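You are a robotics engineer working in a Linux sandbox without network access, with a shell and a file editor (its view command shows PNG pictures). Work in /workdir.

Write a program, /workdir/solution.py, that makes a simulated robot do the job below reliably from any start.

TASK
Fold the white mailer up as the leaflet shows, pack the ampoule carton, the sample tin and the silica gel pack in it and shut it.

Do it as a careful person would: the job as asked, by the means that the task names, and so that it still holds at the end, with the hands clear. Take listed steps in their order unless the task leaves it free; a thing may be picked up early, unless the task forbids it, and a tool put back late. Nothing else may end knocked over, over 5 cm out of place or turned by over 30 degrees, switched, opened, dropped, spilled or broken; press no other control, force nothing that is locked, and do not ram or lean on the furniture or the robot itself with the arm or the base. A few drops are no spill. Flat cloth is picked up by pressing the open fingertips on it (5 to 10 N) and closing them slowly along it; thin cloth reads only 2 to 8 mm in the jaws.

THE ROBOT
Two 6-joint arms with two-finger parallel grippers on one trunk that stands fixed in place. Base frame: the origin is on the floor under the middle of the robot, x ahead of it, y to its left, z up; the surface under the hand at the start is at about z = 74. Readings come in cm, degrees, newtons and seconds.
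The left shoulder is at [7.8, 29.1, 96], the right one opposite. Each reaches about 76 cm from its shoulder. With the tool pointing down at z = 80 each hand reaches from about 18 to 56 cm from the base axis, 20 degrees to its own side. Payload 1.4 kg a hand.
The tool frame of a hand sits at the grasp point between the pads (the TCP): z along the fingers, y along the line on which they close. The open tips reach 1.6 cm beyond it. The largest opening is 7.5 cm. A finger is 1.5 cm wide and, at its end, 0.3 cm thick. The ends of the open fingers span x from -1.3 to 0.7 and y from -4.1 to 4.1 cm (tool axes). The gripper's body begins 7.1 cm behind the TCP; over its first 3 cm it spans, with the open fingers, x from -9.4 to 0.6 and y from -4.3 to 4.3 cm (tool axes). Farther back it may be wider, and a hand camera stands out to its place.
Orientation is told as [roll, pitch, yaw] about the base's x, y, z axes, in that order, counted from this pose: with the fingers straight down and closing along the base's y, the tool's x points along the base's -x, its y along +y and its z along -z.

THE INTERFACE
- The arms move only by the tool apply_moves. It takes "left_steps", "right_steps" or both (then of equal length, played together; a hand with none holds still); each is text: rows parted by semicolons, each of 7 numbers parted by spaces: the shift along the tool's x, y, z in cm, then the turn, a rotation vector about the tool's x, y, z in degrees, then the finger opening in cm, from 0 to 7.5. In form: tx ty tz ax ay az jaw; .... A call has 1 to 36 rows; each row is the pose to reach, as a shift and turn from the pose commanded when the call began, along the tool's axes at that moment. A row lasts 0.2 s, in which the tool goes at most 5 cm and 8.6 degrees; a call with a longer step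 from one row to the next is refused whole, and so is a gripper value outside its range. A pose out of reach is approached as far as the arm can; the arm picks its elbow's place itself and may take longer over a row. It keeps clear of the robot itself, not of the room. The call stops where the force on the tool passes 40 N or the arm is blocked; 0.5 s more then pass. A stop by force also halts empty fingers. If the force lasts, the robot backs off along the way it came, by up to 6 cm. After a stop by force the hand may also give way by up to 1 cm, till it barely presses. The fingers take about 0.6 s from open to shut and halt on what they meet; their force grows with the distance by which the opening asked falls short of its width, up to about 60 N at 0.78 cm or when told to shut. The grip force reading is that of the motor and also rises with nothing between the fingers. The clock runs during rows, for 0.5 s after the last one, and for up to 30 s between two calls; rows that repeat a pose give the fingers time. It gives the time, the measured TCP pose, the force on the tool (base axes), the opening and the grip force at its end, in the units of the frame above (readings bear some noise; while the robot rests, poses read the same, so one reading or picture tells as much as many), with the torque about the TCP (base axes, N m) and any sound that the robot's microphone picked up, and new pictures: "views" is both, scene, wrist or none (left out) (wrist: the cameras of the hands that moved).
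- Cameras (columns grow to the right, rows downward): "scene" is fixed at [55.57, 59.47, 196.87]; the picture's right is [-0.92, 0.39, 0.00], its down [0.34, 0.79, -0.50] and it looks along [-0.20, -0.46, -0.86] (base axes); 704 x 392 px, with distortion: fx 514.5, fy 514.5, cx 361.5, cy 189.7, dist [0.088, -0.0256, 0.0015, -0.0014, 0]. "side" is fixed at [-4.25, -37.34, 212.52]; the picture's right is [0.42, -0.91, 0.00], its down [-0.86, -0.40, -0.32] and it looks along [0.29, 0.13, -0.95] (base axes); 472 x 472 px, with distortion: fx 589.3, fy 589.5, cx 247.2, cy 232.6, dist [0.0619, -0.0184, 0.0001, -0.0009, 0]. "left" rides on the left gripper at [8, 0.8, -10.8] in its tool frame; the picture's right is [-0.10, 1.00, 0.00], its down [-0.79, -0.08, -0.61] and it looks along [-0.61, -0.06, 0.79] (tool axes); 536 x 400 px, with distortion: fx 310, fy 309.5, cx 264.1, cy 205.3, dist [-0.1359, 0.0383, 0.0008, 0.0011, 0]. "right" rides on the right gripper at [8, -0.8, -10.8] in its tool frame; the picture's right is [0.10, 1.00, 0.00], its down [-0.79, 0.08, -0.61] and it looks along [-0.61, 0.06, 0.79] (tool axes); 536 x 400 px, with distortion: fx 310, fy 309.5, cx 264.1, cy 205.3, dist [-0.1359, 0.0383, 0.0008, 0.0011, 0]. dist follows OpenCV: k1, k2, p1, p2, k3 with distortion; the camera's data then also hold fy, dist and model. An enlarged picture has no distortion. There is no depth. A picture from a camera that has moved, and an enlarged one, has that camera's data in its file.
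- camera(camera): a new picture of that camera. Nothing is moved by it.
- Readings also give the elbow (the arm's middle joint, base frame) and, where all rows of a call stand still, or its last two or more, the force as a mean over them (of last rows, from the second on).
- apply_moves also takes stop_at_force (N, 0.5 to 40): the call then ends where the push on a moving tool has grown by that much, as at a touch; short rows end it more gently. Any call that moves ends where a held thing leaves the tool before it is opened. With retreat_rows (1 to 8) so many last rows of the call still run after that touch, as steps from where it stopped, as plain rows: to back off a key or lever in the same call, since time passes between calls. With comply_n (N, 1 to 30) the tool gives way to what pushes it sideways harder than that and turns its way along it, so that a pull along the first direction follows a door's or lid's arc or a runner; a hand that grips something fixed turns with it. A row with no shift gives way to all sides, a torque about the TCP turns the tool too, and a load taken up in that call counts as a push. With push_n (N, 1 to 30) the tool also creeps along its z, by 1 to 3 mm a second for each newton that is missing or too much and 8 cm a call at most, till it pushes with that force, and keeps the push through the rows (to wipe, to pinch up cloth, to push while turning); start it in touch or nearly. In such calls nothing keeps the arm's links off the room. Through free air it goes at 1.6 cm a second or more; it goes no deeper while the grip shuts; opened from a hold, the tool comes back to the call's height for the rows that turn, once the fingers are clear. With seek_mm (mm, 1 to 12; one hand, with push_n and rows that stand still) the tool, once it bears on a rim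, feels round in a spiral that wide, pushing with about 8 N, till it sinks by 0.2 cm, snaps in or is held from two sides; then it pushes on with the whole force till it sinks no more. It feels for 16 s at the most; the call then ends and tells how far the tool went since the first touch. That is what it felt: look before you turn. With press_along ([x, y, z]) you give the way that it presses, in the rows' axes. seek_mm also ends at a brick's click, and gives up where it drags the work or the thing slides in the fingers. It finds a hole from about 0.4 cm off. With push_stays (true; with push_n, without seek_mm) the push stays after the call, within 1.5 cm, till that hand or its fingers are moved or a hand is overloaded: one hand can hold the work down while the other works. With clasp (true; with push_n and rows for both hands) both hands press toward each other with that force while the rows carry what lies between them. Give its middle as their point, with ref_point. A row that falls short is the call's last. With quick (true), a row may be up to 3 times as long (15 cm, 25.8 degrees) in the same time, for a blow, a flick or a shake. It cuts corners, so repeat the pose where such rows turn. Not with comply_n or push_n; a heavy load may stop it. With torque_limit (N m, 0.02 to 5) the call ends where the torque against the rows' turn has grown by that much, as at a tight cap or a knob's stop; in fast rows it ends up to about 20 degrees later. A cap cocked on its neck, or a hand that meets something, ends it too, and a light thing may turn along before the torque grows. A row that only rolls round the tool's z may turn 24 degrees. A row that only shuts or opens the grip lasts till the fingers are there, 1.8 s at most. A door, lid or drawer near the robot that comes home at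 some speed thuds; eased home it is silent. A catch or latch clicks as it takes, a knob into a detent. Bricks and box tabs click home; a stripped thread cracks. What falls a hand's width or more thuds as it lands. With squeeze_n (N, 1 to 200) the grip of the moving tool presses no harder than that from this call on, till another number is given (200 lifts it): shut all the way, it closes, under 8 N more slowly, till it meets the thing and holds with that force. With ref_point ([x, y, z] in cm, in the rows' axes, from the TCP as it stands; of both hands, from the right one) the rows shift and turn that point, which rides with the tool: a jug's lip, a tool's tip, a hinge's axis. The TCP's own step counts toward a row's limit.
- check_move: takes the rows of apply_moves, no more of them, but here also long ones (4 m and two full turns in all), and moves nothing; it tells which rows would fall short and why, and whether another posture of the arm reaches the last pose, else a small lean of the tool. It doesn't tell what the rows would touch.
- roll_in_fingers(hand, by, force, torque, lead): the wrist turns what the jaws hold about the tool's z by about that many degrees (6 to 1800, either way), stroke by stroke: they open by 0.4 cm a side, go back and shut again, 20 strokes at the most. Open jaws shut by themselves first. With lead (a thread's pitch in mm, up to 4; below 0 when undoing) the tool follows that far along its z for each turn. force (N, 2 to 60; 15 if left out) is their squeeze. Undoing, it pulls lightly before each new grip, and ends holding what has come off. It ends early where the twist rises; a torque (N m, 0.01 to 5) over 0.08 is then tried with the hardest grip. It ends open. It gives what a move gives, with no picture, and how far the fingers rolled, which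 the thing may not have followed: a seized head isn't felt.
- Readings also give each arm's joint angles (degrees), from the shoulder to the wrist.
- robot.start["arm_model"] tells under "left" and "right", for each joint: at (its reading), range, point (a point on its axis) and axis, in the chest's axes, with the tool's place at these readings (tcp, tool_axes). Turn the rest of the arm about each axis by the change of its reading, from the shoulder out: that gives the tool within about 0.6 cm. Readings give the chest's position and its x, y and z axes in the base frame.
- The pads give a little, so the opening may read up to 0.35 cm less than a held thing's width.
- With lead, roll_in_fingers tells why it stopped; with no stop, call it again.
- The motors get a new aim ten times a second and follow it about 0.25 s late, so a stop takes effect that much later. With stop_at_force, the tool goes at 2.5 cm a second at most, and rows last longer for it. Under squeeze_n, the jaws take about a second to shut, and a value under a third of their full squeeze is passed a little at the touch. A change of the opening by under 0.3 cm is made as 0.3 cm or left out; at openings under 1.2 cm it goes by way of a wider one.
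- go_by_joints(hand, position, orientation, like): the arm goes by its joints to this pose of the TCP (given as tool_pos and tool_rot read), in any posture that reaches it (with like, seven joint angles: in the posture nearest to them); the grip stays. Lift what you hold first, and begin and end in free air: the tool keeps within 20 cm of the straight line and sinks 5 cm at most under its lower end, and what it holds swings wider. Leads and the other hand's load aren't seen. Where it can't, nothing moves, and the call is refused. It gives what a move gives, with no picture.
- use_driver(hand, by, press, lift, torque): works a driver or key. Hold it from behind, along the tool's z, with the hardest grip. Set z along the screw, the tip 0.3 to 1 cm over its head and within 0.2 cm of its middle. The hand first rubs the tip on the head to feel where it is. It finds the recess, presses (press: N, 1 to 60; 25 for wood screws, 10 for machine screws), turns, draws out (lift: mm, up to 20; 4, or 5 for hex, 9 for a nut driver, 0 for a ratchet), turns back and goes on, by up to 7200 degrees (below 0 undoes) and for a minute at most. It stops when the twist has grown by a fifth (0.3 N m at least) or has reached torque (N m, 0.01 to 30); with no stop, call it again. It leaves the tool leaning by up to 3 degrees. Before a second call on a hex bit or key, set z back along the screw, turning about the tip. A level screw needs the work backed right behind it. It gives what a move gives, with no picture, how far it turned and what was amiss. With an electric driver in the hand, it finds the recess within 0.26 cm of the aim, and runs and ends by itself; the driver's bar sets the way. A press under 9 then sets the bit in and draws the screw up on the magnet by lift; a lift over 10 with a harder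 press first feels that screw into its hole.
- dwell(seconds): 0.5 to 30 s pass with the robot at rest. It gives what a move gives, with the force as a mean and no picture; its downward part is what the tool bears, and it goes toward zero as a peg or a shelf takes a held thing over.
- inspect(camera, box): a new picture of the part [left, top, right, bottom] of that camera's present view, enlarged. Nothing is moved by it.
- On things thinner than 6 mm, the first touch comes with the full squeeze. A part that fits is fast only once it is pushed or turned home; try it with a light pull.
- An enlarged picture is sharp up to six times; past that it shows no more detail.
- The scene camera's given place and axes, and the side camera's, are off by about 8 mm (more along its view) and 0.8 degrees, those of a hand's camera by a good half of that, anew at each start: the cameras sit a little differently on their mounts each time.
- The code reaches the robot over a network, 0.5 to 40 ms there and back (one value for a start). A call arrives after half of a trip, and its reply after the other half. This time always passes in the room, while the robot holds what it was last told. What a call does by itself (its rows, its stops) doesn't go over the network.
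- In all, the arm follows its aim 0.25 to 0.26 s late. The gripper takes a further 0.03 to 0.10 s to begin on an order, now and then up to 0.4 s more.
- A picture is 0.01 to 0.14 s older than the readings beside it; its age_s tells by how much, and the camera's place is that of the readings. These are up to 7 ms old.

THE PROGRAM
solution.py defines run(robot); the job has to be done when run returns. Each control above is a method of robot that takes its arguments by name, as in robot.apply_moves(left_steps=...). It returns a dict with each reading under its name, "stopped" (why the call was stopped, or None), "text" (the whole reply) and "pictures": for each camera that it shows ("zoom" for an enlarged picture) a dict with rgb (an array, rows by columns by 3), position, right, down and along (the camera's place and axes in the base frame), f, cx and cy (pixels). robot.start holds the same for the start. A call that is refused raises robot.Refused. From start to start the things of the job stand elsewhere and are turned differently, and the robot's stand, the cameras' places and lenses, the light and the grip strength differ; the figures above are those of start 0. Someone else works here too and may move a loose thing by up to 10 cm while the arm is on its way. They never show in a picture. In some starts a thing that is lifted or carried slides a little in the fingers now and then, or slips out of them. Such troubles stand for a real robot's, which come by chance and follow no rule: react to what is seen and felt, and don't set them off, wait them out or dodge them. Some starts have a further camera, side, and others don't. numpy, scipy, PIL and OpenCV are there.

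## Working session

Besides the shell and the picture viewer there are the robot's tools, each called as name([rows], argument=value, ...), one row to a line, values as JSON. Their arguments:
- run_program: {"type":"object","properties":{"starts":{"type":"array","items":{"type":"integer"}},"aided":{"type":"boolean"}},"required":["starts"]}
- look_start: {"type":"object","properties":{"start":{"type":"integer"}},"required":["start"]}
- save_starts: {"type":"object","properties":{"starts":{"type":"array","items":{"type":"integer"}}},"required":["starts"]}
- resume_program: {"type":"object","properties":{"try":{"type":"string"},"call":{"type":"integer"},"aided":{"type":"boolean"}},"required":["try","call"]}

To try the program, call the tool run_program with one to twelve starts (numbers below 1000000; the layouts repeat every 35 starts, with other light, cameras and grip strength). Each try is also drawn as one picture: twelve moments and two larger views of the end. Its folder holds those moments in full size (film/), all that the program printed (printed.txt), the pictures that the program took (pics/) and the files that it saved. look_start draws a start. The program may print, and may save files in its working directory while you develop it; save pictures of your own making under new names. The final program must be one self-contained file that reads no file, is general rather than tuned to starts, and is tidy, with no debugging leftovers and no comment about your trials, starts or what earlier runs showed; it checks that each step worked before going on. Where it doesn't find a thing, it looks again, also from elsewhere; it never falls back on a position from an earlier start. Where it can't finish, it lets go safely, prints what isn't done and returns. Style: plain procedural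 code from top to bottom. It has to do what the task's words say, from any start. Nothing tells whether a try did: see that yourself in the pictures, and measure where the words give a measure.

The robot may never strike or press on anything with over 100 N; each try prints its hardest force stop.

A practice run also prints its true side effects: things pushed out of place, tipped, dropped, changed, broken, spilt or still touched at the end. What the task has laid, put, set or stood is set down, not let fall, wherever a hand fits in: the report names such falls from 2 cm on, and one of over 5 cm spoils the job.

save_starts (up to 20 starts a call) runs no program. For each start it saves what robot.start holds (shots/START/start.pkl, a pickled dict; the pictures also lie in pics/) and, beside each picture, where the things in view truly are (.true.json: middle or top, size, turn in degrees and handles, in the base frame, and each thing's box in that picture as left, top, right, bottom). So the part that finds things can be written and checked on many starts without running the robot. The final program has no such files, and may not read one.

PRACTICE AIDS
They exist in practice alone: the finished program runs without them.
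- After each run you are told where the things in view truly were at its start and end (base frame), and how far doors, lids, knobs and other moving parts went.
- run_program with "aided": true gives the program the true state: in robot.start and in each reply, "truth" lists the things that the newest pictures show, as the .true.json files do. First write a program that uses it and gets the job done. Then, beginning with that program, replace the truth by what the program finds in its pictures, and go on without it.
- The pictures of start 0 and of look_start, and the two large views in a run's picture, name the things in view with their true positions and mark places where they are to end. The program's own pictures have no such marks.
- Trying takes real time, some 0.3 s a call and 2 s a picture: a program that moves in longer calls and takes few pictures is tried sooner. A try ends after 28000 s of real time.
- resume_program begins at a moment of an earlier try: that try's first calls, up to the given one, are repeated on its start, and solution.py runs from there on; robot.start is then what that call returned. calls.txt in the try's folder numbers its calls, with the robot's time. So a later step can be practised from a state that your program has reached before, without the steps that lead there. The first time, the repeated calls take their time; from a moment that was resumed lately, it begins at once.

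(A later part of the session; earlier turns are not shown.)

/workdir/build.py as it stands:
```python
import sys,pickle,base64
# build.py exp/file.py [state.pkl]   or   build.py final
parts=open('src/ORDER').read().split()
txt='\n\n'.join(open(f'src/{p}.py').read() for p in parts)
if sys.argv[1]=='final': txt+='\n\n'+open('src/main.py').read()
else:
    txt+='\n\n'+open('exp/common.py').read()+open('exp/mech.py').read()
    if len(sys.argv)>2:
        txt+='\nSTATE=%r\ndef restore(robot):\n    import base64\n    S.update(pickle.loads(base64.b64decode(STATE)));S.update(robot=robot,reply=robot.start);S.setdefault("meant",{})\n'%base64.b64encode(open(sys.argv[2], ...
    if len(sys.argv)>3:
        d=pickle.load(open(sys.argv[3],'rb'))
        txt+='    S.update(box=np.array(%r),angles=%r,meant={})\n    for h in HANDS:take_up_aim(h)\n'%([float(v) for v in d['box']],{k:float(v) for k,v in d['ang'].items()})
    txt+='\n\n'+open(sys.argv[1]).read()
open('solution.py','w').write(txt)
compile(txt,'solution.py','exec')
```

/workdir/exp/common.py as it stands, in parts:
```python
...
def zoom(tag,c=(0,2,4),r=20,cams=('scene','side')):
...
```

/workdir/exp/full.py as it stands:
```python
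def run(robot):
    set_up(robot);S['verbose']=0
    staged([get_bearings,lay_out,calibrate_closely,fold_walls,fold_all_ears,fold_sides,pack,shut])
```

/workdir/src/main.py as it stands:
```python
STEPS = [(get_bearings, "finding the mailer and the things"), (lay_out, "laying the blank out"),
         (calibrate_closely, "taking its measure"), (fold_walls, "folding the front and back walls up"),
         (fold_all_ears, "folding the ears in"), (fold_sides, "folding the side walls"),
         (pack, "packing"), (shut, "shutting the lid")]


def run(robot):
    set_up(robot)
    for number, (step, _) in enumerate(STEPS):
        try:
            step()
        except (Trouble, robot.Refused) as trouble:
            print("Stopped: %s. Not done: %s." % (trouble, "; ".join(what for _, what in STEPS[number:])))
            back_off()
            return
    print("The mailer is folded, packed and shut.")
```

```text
truly, at the start (base frame, cm): white mailer middle [55.9, -1.7, 74.1], turned 132.0 degrees; ampoule carton middle [34.7, 20.3, 74.8], turned 37.0 degrees; white mailer inside top [55.6, -2.0, 74.3], turned 132.0 degrees; sample tin middle [48.8, 30.4, 74.8], turned -175.0 degrees; silica gel pack middle [41.3, -37.9, 74.8], turned -25.0 degrees; white mailer right inner wall middle [42.7, 12.9, 74.1], turned to 0.0 degrees (shut 90.0, open 0.0); white mailer right wall top middle [45.0, 10.3, 74.1], turned to 0.0 degrees (shut 90.0, open 0.0); white mailer right back ear middle [41.4, 0.8, 74.1], turned to 0.0 degrees (shut 90.0, open 0.0); white mailer right lid wing middle [35.3, -6.1, 74.1], turned to 0.0 degrees (shut 90.0, open 0.0); white mailer right outer wall middle [47.5, 7.6, 74.1], turned to -0.0 degrees (shut 90.0, open 0.0); white mailer tuck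 flap middle [36.1, -19.7, 74.1], turned to -0.0 degrees (shut 90.0, open 0.0); white mailer lid middle [42.5, -13.9, 74.1], turned to -0.0 degrees (shut 90.0, open 0.0); white mailer back wall middle [49.2, -7.9, 74.1], turned to -0.0 degrees (shut 90.0, open 0.0); white mailer right front ear middle [54.8, 13.0, 74.1], turned to -0.0 degrees (shut 90.0, open 0.0); white mailer left lid wing middle [49.6, -21.8, 74.1], turned to 0.0 degrees (shut 90.0, open 0.0); white mailer left back ear middle [57.1, -16.4, 74.1], turned to 0.0 degrees (shut 90.0, open 0.0)
truly, at the end (base frame, cm): white mailer middle [34.4, -0.2, 74.1], turned -89.0 degrees; ampoule carton middle [34.7, -0.9, 75.1], turned 2.0 degrees; silica gel pack middle [34.9, -5.0, 75.1], turned 2.0 degrees; white mailer left wall top middle [34.2, 8.8, 80.7], turned to 81.6 degrees (shut 90.0, open 0.0); white mailer right wall top middle [34.6, -9.2, 80.7], turned to 81.9 degrees (shut 90.0, open 0.0); white mailer left outer wall middle [34.2, 9.1, 77.4], turned to 89.6 degrees (shut 90.0, open 0.0); white mailer left front ear middle [30.9, 8.7, 77.3], turned to 89.5 degrees (shut 90.0, open 0.0); white mailer right front ear middle [31.3, -9.3, 77.3], turned to 89.5 degrees (shut 90.0, open 0.0); white mailer left lid wing middle [34.3, 8.0, 78.0], turned to 90.1 degrees (shut 90.0, open 0.0); white mailer left inner wall middle [34.3, 8.4, 77.6], turned to 97.7 degrees (shut 90.0, open 0.0); white mailer right outer wall middle [34.6, -9.5, 77.4], turned to 89.6 degrees (shut 90.0, open 0.0); white mailer right lid wing middle [34.7, -8.3, 78.0], turned to 91.8 degrees (shut 90.0, open 0.0); white mailer right inner wall middle [34.6, -8.8, 77.5], turned to 97.4 degrees (shut 90.0, open 0.0);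 white mailer left back ear middle [37.4, 8.9, 77.2], turned to 89.5 degrees (shut 90.0, open 0.0); white mailer lid middle [34.5, -0.2, 80.4], turned to 91.1 degrees (shut 90.0, open 0.0); white mailer front wall middle [28.5, -0.3, 77.4], turned to 89.2 degrees (shut 90.0, open 0.0)
truly, parts that move: white mailer right inner wall turns from 90 (shut) to 0 (open) degrees: 0 at the start, 0 to 102 on the way, 97.4 at the end; white mailer right wall top turns from 90 (shut) to 0 (open) degrees: 0 at the start, -0.1 to 99.2 on the way, 81.9 at the end; white mailer right back ear turns from 90 (shut) to 0 (open) degrees: 0 at the start, -78.8 to 151.5 on the way, 89.5 at the end; white mailer right lid wing turns from 90 (shut) to 0 (open) degrees: 0 at the start, -1.9 to 172 on the way, 91.8 at the end; white mailer right outer wall turns from 90 (shut) to 0 (open) degrees: -0 at the start, -0 to 91.4 on the way, 89.6 at the end; white mailer tuck flap turns from 90 (shut) to 0 (open) degrees: -0 at the start, -0 to 113.6 on the way, 88.5 at the end; white mailer lid turns from 90 (shut) to 0 (open) degrees: -0 at the start, -72.3 to 91.1 on the way, 91.1 at the end; white mailer back wall turns from 90 (shut) to 0 (open) degrees: -0 at the start, -0.5 to 161.7 on the way, 91.2 at the end
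The mailer is folded, packed and shut.

start 2009: the program ran to its end; ended at 851 s after 575 calls; force stops 0; side effects: none; picture: runs/135_start2009/film.png
truly, at the start (base frame, cm): white mailer middle [39.9, 5.2, 74.1], turned -103.0 degrees; ampoule carton middle [31.9, 33.5, 74.8], turned -79.0 degrees; white mailer inside top [40.2, 5.1, 74.3], turned -103.0 degrees; sample tin middle [47.5, 35.1, 74.8], turned 150.0 degrees; silica gel pack middle [46.1, -19.6, 74.8], turned 163.0 degrees; white mailer left inner wall middle [44.3, 24.4, 74.1], turned to 0.0 degrees (shut 90.0, open 0.0); white mailer left wall top middle [43.5, 21.0, 74.1], turned to 0.0 degrees (shut 90.0, open 0.0); white mailer left front ear middle [33.7, 18.6, 74.1], turned to -0.0 degrees (shut 90.0, open 0.0); white mailer left outer wall middle [42.7, 17.5, 74.1], turned to -0.0 degrees (shut 90.0, open 0.0); white mailer left back ear middle [51.3, 14.5, 74.1], turned to 0.0 degrees (shut 90.0, open 0.0); white mailer front wall middle [31.0, 7.3, 74.1], turned to 0.0 degrees (shut 90.0, open 0.0); white mailer back wall middle [48.8, 3.2, 74.1], turned to -0.0 degrees (shut 90.0, open 0.0); white mailer left lid wing middle [60.0, 11.4, 74.1], turned to 0.0 degrees (shut 90.0, open 0.0); white mailer right inner wall middle [35.4, -14.0, 74.1], turned to 0.0 degrees (shut 90.0, open 0.0); white mailer right wall top middle [36.2, -10.5, 74.1], turned to 0.0 degrees (shut 90.0, open 0.0); leaflet middle [64.6, -34.8, 87.3], turned -80.0 degrees
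truly, at the end (base frame, cm): white mailer middle [35.1, 3.4, 74.1], turned -90.0 degrees; ampoule carton middle [35.1, 2.6, 75.1], turned 1.0 degrees; white mailer inside top [35.5, 3.4, 74.3], turned -90.0 degrees; sample tin middle [35.0, 7.1, 75.1], turned 59.0 degrees; silica gel pack middle [35.4, -1.4, 75.1], turned -178.0 degrees; white mailer left wall top middle [35.0, 12.5, 80.7], turned to 82.0 degrees (shut 90.0, open 0.0); white mailer right wall top middle [35.2, -5.6, 80.7], turned to 81.5 degrees (shut 90.0, open 0.0); white mailer right front ear middle [31.9, -5.6, 77.3], turned to 89.5 degrees (shut 90.0, open 0.0); white mailer left front ear middle [31.7, 12.4, 77.3], turned to 89.5 degrees (shut 90.0, open 0.0); white mailer left outer wall middle [35.0, 12.8, 77.4], turned to 89.6 degrees (shut 90.0, open 0.0); white mailer right outer wall middle [35.2, -5.9, 77.4], turned to 89.6 degrees (shut 90.0, open 0.0); white mailer left lid wing middle [35.1, 11.7, 78.0], turned to 89.2 degrees (shut 90.0, open 0.0); white mailer left inner wall middle [35.0, 12.1, 77.5], turned to 97.3 degrees (shut 90.0, open 0.0); white mailer right lid wing middle [35.2, -4.7, 78.0], turned to 91.8 degrees (shut 90.0, open 0.0); white mailer right inner wall middle [35.2, -5.2, 77.6], turned to 97.8 degrees (shut 90.0, open 0.0); white mailer left back ear middle [38.2, 12.5, 77.2], turned to 89.5 degrees (shut 90.0, open 0.0)
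truly, parts that move: white mailer left inner wall turns from 90 (shut) to 0 (open) degrees: 0 at the start, 0 to 102 on the way, 97.3 at the end; white mailer left wall top turns from 90 (shut) to 0 (open) degrees: 0 at the start, 0 to 98.9 on the way, 82 at the end; white mailer left front ear turns from 90 (shut) to 0 (open) degrees: -0 at the start, -77 to 151.9 on the way, 89.5 at the end; white mailer left outer wall turns from 90 (shut) to 0 (open) degrees: -0 at the start, -0.4 to 90.4 on the way, 89.6 at the end; white mailer left back ear turns from 90 (shut) to 0 (open) degrees: 0 at the start, -76.1 to 152.1 on the way, 89.5 at the end; white mailer front wall turns from 90 (shut) to 0 (open) degrees: 0 at the start, 0 to 161.1 on the way, 89.3 at the end; white mailer back wall turns from 90 (shut) to 0 (open) degrees: -0 at the start, -0.4 to 160.8 on the way, 91.1 at the end; white mailer left lid wing turns from 90 (shut) to 0 (open) degrees: 0 at the start, 0 to 172 on the way, 89.2 at the end
The mailer is folded, packed and shut.

start 2010: the program ran to its end; ended at 874 s after 585 calls; force stops 0; side effects: none; picture: runs/135_start2010/film.png
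truly, at the start (base frame, cm): white mailer middle [39.4, -7.2, 74.1], turned -108.0 degrees; ampoule carton middle [36.9, 23.5, 74.8], turned -46.0 degrees; white mailer inside top [39.7, -7.3, 74.3], turned -108.0 degrees; sample tin middle [48.9, 21.9, 74.8], turned 163.0 degrees; silica gel pack middle [41.5, -35.3, 74.8], turned 13.0 degrees; white mailer left front ear middle [34.3, 6.6, 74.1], turned to -0.0 degrees (shut 90.0, open 0.0); white mailer right front ear middle [27.2, -15.5, 74.1], turned to -0.0 degrees (shut 90.0, open 0.0); white mailer left outer wall middle [43.2, 4.8, 74.1], turned to -0.0 degrees (shut 90.0, open 0.0); white mailer left wall top middle [44.3, 8.2, 74.1], turned to 0.0 degrees (shut 90.0, open 0.0); white mailer right outer wall middle [35.5, -19.2, 74.1], turned to -0.0 degrees (shut 90.0, open 0.0); white mailer left inner wall middle [45.3, 11.6, 74.1], turned to 0.0 degrees (shut 90.0, open 0.0); white mailer front wall middle [30.7, -4.4, 74.1], turned to 0.0 degrees (shut 90.0, open 0.0); white mailer right wall top middle [34.4, -22.6, 74.1], turned to 0.0 degrees (shut 90.0, open 0.0); white mailer right inner wall middle [33.4, -26.0, 74.1], turned to 0.0 degrees (shut 90.0, open 0.0); white mailer right back ear middle [44.4, -21.0, 74.1], turned to 0.0 degrees (shut 90.0, open 0.0); white mailer back wall middle [48.1, -10.0, 74.1], turned to -0.0 degrees (shut 90.0, open 0.0)
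truly, at the end (base frame, cm): white mailer middle [35.7, -0.9, 74.1], turned -91.0 degrees; ampoule carton middle [35.8, -2.0, 75.1], turned -1.0 degrees; white mailer inside top [36.1, -0.9, 74.3], turned -91.0 degrees; sample tin middle [35.8, 2.6, 75.1], turned 74.0 degrees; silica gel pack middle [35.8, -6.3, 75.1], turned -180.0 degrees; white mailer left wall top middle [35.8, 8.1, 80.7], turned to 81.9 degrees (shut 90.0, open 0.0); white mailer right wall top middle [35.6, -9.9, 80.7], turned to 80.8 degrees (shut 90.0, open 0.0); white mailer left front ear middle [32.5, 8.2, 77.3], turned to 89.5 degrees (shut 90.0, open 0.0); white mailer left outer wall middle [35.8, 8.5, 77.4], turned to 89.6 degrees (shut 90.0, open 0.0); white mailer left lid wing middle [35.9, 7.3, 78.0], turned to 91.6 degrees (shut 90.0, open 0.0); white mailer left inner wall middle [35.8, 7.8, 77.5], turned to 97.4 degrees (shut 90.0, open 0.0); white mailer right outer wall middle [35.6, -10.2, 77.4], turned to 89.6 degrees (shut 90.0, open 0.0); white mailer right lid wing middle [35.7, -9.0, 78.0], turned to 91.2 degrees (shut 90.0, open 0.0); white mailer right inner wall middle [35.6, -9.5, 77.6], turned to 98.4 degrees (shut 90.0, open 0.0); white mailer left back ear middle [39.0, 8.1, 77.2], turned to 89.5 degrees (shut 90.0, open 0.0); white mailer right back ear middle [38.8, -9.9, 77.2], turned to 89.5 degrees (shut 90.0, open 0.0)
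truly, parts that move: white mailer left front ear turns from 90 (shut) to 0 (open) degrees: -0 at the start, -75.7 to 153.2 on the way, 89.5 at the end; white mailer right front ear turns from 90 (shut) to 0 (open) degrees: -0 at the start, -75.7 to 155.4 on the way, 89.5 at the end; white mailer left outer wall turns from 90 (shut) to 0 (open) degrees: -0 at the start, -0.2 to 90.4 on the way, 89.6 at the end; white mailer left wall top turns from 90 (shut) to 0 (open) degrees: 0 at the start, 0 to 99.3 on the way, 81.9 at the end; white mailer right outer wall turns from 90 (shut) to 0 (open) degrees: -0 at the start, -0 to 90.4 on the way, 89.6 at the end; white mailer left inner wall turns from 90 (shut) to 0 (open) degrees: 0 at the start, -0.1 to 110.1 on the way, 97.4 at the end; white mailer front wall turns from 90 (shut) to 0 (open) degrees: 0 at the start, 0 to 160.6 on the way, 89.2 at the end; white mailer right wall top turns from 90 (shut) to 0 (open) degrees: 0 at the start, 0 to 99.2 on the way, 80.8 at the end
The mailer is folded, packed and shut.

start 2011: the program ran to its end; ended at 843 s after 574 calls; force stops 0; side effects: none; picture: runs/135_start2011/film.png
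truly, at the start (base frame, cm): white mailer middle [30.8, 1.6, 74.1], turned -105.0 degrees; ampoule carton middle [38.5, 41.9, 74.8], turned -137.0 degrees; white mailer inside top [31.2, 1.5, 74.3], turned -105.0 degrees; sample tin middle [28.8, 34.2, 74.8], turned 52.0 degrees; silica gel pack middle [27.1, -41.6, 74.8], turned -128.0 degrees; white mailer right outer wall middle [27.6, -10.6, 74.1], turned to -0.0 degrees (shut 90.0, open 0.0); white mailer right wall top middle [26.7, -14.1, 74.1], turned to 0.0 degrees (shut 90.0, open 0.0); white mailer right front ear middle [19.1, -7.4, 74.1], turned to -0.0 degrees (shut 90.0, open 0.0); white mailer right back ear middle [36.6, -11.9, 74.1], turned to 0.0 degrees (shut 90.0, open 0.0); white mailer front wall middle [22.0, 3.9, 74.1], turned to 0.0 degrees (shut 90.0, open 0.0); white mailer right inner wall middle [25.8, -17.5, 74.1], turned to 0.0 degrees (shut 90.0, open 0.0); white mailer back wall middle [39.7, -0.7, 74.1], turned to -0.0 degrees (shut 90.0, open 0.0); white mailer left inner wall middle [35.8, 20.7, 74.1], turned to 0.0 degrees (shut 90.0, open 0.0); white mailer left wall top middle [34.9, 17.3, 74.1], turned to 0.0 degrees (shut 90.0, open 0.0); white mailer left front ear middle [25.0, 15.1, 74.1], turned to -0.0 degrees (shut 90.0, open 0.0); white mailer left outer wall middle [34.0, 13.8, 74.1], turned to -0.0 degrees (shut 90.0, open 0.0)
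truly, at the end (base frame, cm): white mailer middle [36.4, 2.8, 74.1], turned -89.0 degrees; ampoule carton middle [36.5, 1.8, 75.1], turned -179.0 degrees; sample tin middle [36.5, 6.7, 75.1], turned -57.0 degrees; silica gel pack middle [36.8, -2.3, 75.1], turned 2.0 degrees; white mailer left wall top middle [36.2, 11.8, 80.7], turned to 81.0 degrees (shut 90.0, open 0.0); white mailer right wall top middle [36.6, -6.2, 80.7], turned to 81.5 degrees (shut 90.0, open 0.0); white mailer right front ear middle [33.3, -6.3, 77.3], turned to 89.5 degrees (shut 90.0, open 0.0); white mailer left front ear middle [32.9, 11.8, 77.3], turned to 89.5 degrees (shut 90.0, open 0.0); white mailer left outer wall middle [36.2, 12.2, 77.4], turned to 89.6 degrees (shut 90.0, open 0.0); white mailer right outer wall middle [36.6, -6.5, 77.4], turned to 89.6 degrees (shut 90.0, open 0.0); white mailer left lid wing middle [36.3, 11.0, 78.0], turned to 89.4 degrees (shut 90.0, open 0.0); white mailer left inner wall middle [36.2, 11.5, 77.6], turned to 98.3 degrees (shut 90.0, open 0.0); white mailer right lid wing middle [36.7, -5.3, 78.0], turned to 91.7 degrees (shut 90.0, open 0.0); white mailer right inner wall middle [36.6, -5.8, 77.6], turned to 97.8 degrees (shut 90.0, open 0.0); white mailer left back ear middle [39.4, 11.9, 77.2], turned to 89.5 degrees (shut 90.0, open 0.0); white mailer right back ear middle [39.8, -6.1, 77.2], turned to 89.5 degrees (shut 90.0, open 0.0)
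truly, parts that move: white mailer right outer wall turns from 90 (shut) to 0 (open) degrees: -0 at the start, -0 to 91.8 on the way, 89.6 at the end; white mailer right wall top turns from 90 (shut) to 0 (open) degrees: 0 at the start, 0 to 98.2 on the way, 81.5 at the end; white mailer right front ear turns from 90 (shut) to 0 (open) degrees: -0 at the start, -76 to 157.5 on the way, 89.5 at the end; white mailer right back ear turns from 90 (shut) to 0 (open) degrees: 0 at the start, -78.8 to 150.8 on the way, 89.5 at the end; white mailer front wall turns from 90 (shut) to 0 (open) degrees: 0 at the start, 0 to 160.7 on the way, 89.2 at the end; white mailer right inner wall turns from 90 (shut) to 0 (open) degrees: 0 at the start, 0 to 108.4 on the way, 97.8 at the end; white mailer back wall turns from 90 (shut) to 0 (open) degrees: -0 at the start, -0.6 to 161.8 on the way, 91.2 at the end; white mailer left inner wall turns from 90 (shut) to 0 (open) degrees: 0 at the start, 0 to 108.1 on the way, 98.3 at the end
The mailer is folded, packed and shut.
```

```bash
cd /workdir
cat > tools/sheet.py <<'E'
import glob,sys
import numpy as np
from PIL import Image, ImageDraw
ds=sorted(glob.glob('runs/%s_start*'%sys.argv[1]))
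W,H=300,190
o=Image.new('RGB',(W*4,H*((len(ds)+1)//2)))
for k,d in enumerate(ds):
    fs=[f for f in sorted(glob.glob(d+'/pics/*zoom.png'))]
    def colour(f):
        a=np.asarray(Image.open(f).convert('RGB')).astype(int);h,w=a.shape[:2];a=a[h//4:,w//4:3*w//4]
        return ((a[...,2]>a[...,0]+35).sum()+1)*((a[...,0]>a[...,1]*1.6+10).sum()+1)
    best=max(fs[-11:-5],key=colour)
    for j,f in enumerate((best,fs[-1])):
        i=Image.open(f).convert('RGB');w,h=i.size
        i=i.crop((int(w*.2),int(h*.25),int(w*.8),int(h*.97))).resize((W,H))
        ImageDraw.Draw(i).text((3,3),d.split('start')[1],fill=(255,255,0))
        o.paste(i,(W*(2*(k%2)+j),H*(k//2)))
o.save('tmp/sheet.png')
E
python3 tools/sheet.py 135
```

```text
(no output)
```

View /workdir/tmp/sheet.png

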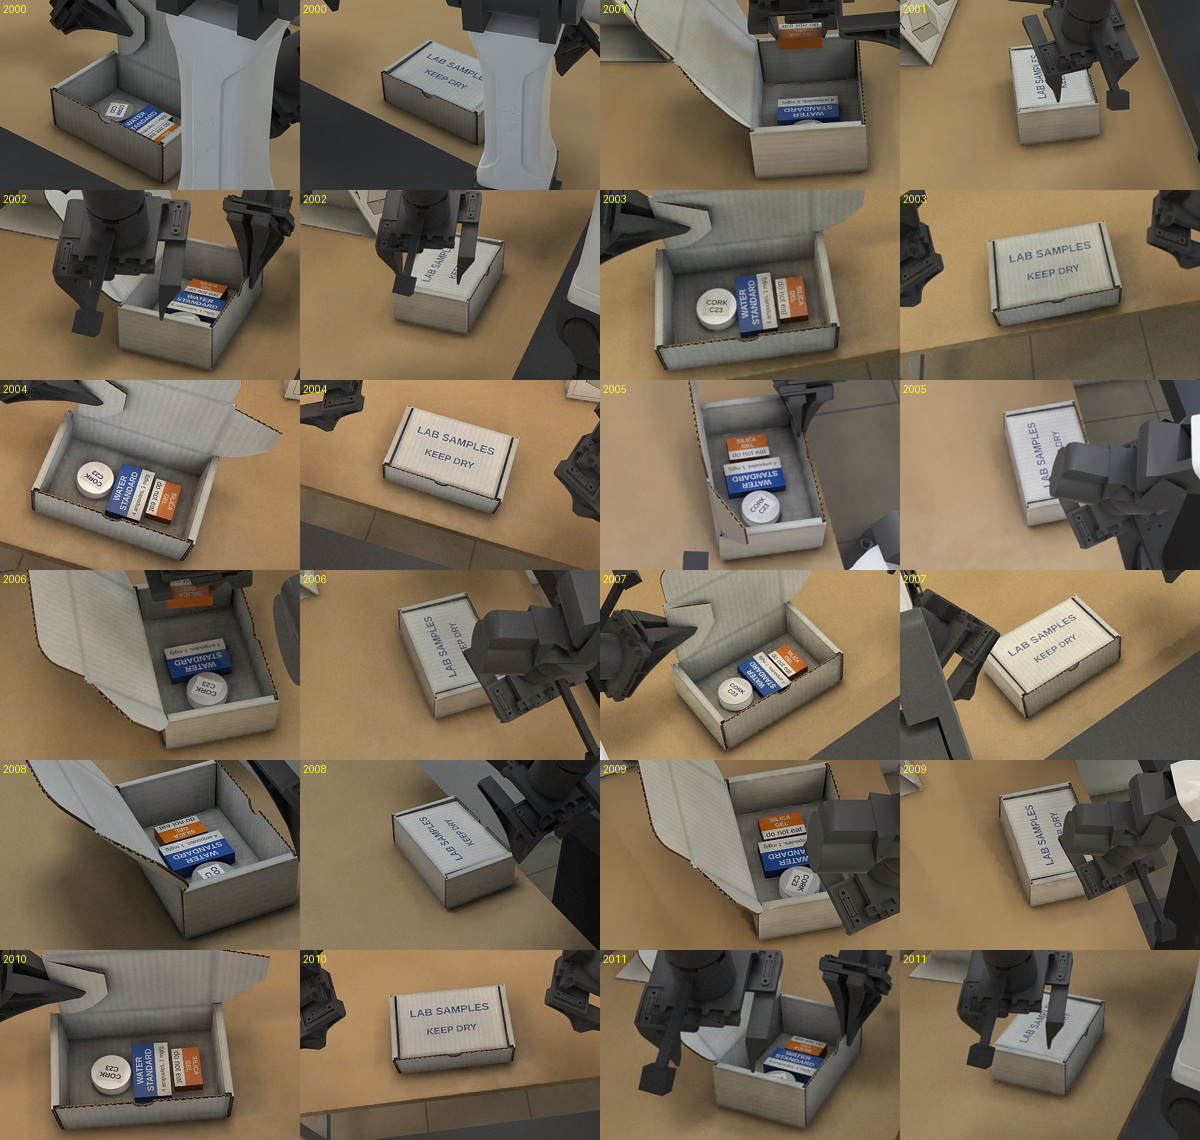

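```bash
cd /workdir; python3 - <<'E'
import glob
from PIL import Image
o=Image.new('RGB',(1200,400))
for r,s in enumerate((2001,2006)):
    fs=sorted(glob.glob('runs/135_start%d/pics/*zoom.png'%s))
    for k,f in enumerate(fs[-9:-5]):
        i=Image.open(f).convert('RGB');w,h=i.size
        o.paste(i.crop((int(w*.2),int(h*.2),int(w*.8),int(h*.97))).resize((300,200)),(300*k,200*r))
o.save('tmp/v.png')
E
grep -n "#" solution.py | cut -c1-150 | head -70
```

```text
53:# ---------------------------------------------------------------- the mailer's shape
114:# ---------------------------------------------------------------- the arms
118:STIFFNESS = np.array([260, 330, 320, 22, 17, 10.0])  # of the joints, N m per radian
119:# What is unknown about an arm: joint zeros, sag, base shift, base tilt, camera shift, camera tilt.
356:# ---------------------------------------------------------------- pictures
438:# ---------------------------------------------------------------- the flat blank as a calibration target
561:# ---------------------------------------------------------------- touching the mailer
738:# ---------------------------------------------------------------- finding the mailer's place and creases
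740:GRID = 20  # cells per cm in the map of the flat blank
781:MOVES = np.array([[crease in lineage(name) for name in NAMES] for crease in NAMES])  # which panels a crease carries
1007:# ---------------------------------------------------------------- what lies on the table
1106:# The things to pack: length, width, and between which values of whiteness their own colour lies.
1130:        foot = top if name == "tin" else foot  # its bright side mirrors the table
1163:# ---------------------------------------------------------------- getting to know the place
1164:# Poses from which the left hand looks over the table: fingertips, [roll, pitch, yaw] and opening.
1261:# ---------------------------------------------------------------- picking up and setting down
1428:# ---------------------------------------------------------------- sliding the blank to where it can be folded
1543:# ---------------------------------------------------------------- folding the tray
1683:# The hand's attitudes while an ear is at -45, 25, 95, 128 and 160 degrees, told as for the right hand.
1803:    leaning = 78 if first else 84.5  # lifts the front ear's lower edge, on which the rising wall would wedge
1896:# ---------------------------------------------------------------- packing
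1897:# For each thing, in the order of packing: how far right of the tray's middle it comes down and ends,
1898:# the hand's heading there, and the least and the most that the hand may lean.
1975:# ---------------------------------------------------------------- shutting the lid
2190:# ---------------------------------------------------------------- the job
```

View /workdir/tmp/v.png

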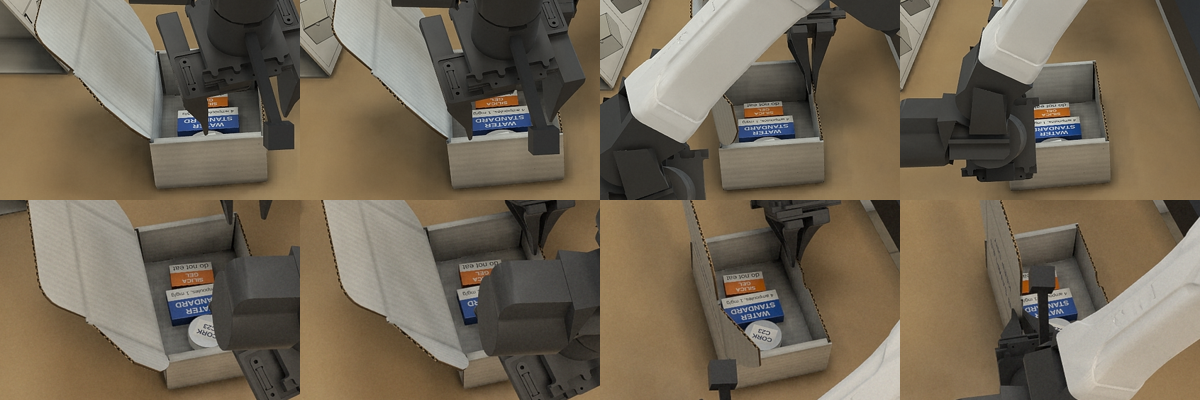

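```bash
cd /workdir; sed -n '/^def raise_side/,/^# ----.*packing/p' solution.py
```

```text
def raise_side(side, first):
    """Lift the tray a little by its front wall, slide a finger under the side flap and stand the outer wall up."""
    hand, holder, wall = hand_on(side), hand_on(-side), named("wall", side)
    bring(38.5, -90, 1.3)
    front = S["angles"]["front"]
    pinch(holder, lambda jaw, up: front_grip(-side, front, jaw, up))
    survey()
    attitude = keyed([0, 45, 90], [(90, 8, 52), (90, 14, 50), (90, 22, 42)], side)
    p, rot, jaw, _ = meant_pose(holder)

    def low(x, y, z):
        return W(x * side, y, z), attitude(0), 0

    def at(angle):
        p = contact(named("inner", side), {wall: angle, named("top", side): 8}, 17.3 * side, -2, attitude(angle))
        return p, attitude(angle), 0, 4 * normal(wall, {wall: angle})

    swing(hand, *low(26, -3, 7))
    move({hand: [low(25.5, -3, 2), low(24.5, -3, 1)], holder: [(p, rot, jaw), (p + 2.5 * Z, rot, jaw)]}, step=1)
    move({hand: [low(22, -3, 1), low(21.8, -3, 2)]}, step=0.7)
    move({hand: [low(21.6, -3, 2.6)], holder: [(p, rot, jaw, -5 * Z)]}, step=0.4)
    leaning = 78 if first else 84.5  # lifts the front ear's lower edge, on which the rising wall would wedge
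    tilt_front(-side, front, leaning)
    press(holder, 16)
    S["angles"].update({named("top", side): 6, named("inner", side): 5})
    survey({wall: (-5, 7, 20)})
    if on_panel(named("inner", side), S["angles"], 22.9 * side, 0)[2] < 1.2:
        raise Trouble("the finger did not get under the side flap")
    move({hand: [low(20.8, -2.5, 4.3), low(19.5, -2.5, 5.6), low(17.5, -2.5, 5.6)]}, step=0.7)
    move({hand: [at(angle) for angle in (33, 45, 60, 75, 90)]}, step=0.5)
    S["angles"].update({wall: 90, named("front ear", side): 90, named("back ear", side): 90, named("top", side): 6})
    survey()
    tilt_front(-side, leaning, 88)


def stand_back_wall(side):
    """Take the free back ear of this side between the fingers and pull the back wall upright by it."""
    hand, name = hand_on(side), named("back ear", side)
    wall, ear = S["angles"]["back"], S["angles"][name]

    def at(angle, ear_angle, jaw, up=0, newtons=0):
        rot = turn(V(1, 0, 0), angle - 90) @ att(90, 25, 0, side)
        p = W(*on_panel(name, {"back": angle, name: ear_angle}, 12.6 * side, 9.6))
        return p - up * rot[:, 2], rot, jaw, -newtons * Z

    swing(hand, *at(wall, ear, 3.5, 8)[:3])
    move({hand: [at(wall, ear, 3.5)]}, step=1.2)
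    move({hand: [at(wall, ear + 6, 0)] * 3})
    move({hand: [at(84, ear + 6, 0, 0, 1)] * 2 + [at(88.5, ear + 6, 0, 0, 2.5)] * 2}, step=0.3)
    unpinch(hand)


def seated(side):
    """Whether the tabs of this side have been heard to click into their slots. If so, its creases count as locked."""
    if side in S["clicked"]:
        S["locked"].update({named(panel, side): angle for panel, angle in
                            (("wall", 89.6), ("top", 82), ("inner", 97.3), ("front ear", 89.5), ("back ear", 89.5))})
    return side in S["clicked"]


def seat_side(side, heights):
    """Squeeze the double wall and drag it down, once from each height, until it clicks."""
    hand, rot = hand_on(side), att(90, 30, 0, side)
    for x, z in heights:
        move({hand: [(W(x * side, -0.7, z), rot, 2.5)]}, step=0.5)
        set_jaw(hand, 0.8)
        for depth in (0.55, 1.1):
            move({hand: [(W(8.95 * side, -0.7, max(1.1, z - depth)), rot, 0.8, -10 * Z)] * 2}, step=0.3)
            if force(hand)[2] > 20 or seated(side):
                break
        set_jaw(hand, 2.5)
        if seated(side):
            break
    set_jaw(hand, 3)
    move({hand: [(W(8.95 * side, -0.7, 9), rot, 3)]}, step=1.5)


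def seat_again(side):
    """Come down astride a double wall that stands but has not clicked, and seat it."""
    rot, S["seating"] = att(90, 30, 0, side), side
    swing(hand_on(side), W(8.95 * side, -0.7, 11), rot, 3.5)
    confirm_place()
    move({hand_on(side): [(W(8.95 * side, -0.7, z), rot, 3.5) for z in (9, 4)]}, step=1)
    seat_side(side, [(8.95, 2.6)] * 4)


def fold_side(side):
    """Stand a side wall up, roll its inner wall over the ears and seat it."""
    hand, holder = hand_on(side), hand_on(-side)
    wall, top, inner = (named(panel, side) for panel in ("wall", "top", "inner"))
    first = S["angles"][named("wall", -side)] < 70
    raise_side(side, first)
    S["seating"] = side
    attitude = keyed([0, 45, 90, 130, 180], [(90, 22, 42), (90, 22, 40), (90, 25, 28), (90, 28, 14), (90, 30, 2)], side)

    def at(rolled):
        angles, rot = {wall: 90, top: min(rolled, 80), inner: max(rolled - 80, 0)}, attitude(rolled)
        x = np.interp(rolled, [45, 90, 120, 155], [18.8, 19.3, 19.85, 22]) * side
        span = np.interp(rolled, [40, 75, 180], [11.5, 9.6, 9.45]) - side * on_panel(inner, angles, x, 0, -CARD / 2)[0]
        jaw = max(0, span / abs(rot[:, 1] @ V(1, 0, 0)))
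        push = np.interp(rolled, [0, 20, 75, 120], [4, 5, 4, 0]) * normal(inner, angles)
        return contact(inner, angles, x, -0.7, rot, jaw, finger=side), rot, jaw, push

    move({hand: [at(rolled) for rolled in (*np.linspace(12, 75, 7), 84, 93)]}, step=0.6)
    if first:
        unpinch(holder)
        stand_back_wall(-side)
    move({hand: [at(rolled) for rolled in (102, 111, *np.linspace(120, 160, 6))]}, step=0.6)
    if not first:
        unpinch(holder)
    S["angles"].update({"back": 89, "front": 88, top: 81, inner: 98})
    seat_side(side, [(8.6, 1.4)] + [(8.95, 2.6)] * 3)


# ---------------------------------------------------------------- packing
```

```bash
cd /workdir; python3 build.py exp/full.py
```

```text
(no output)
```

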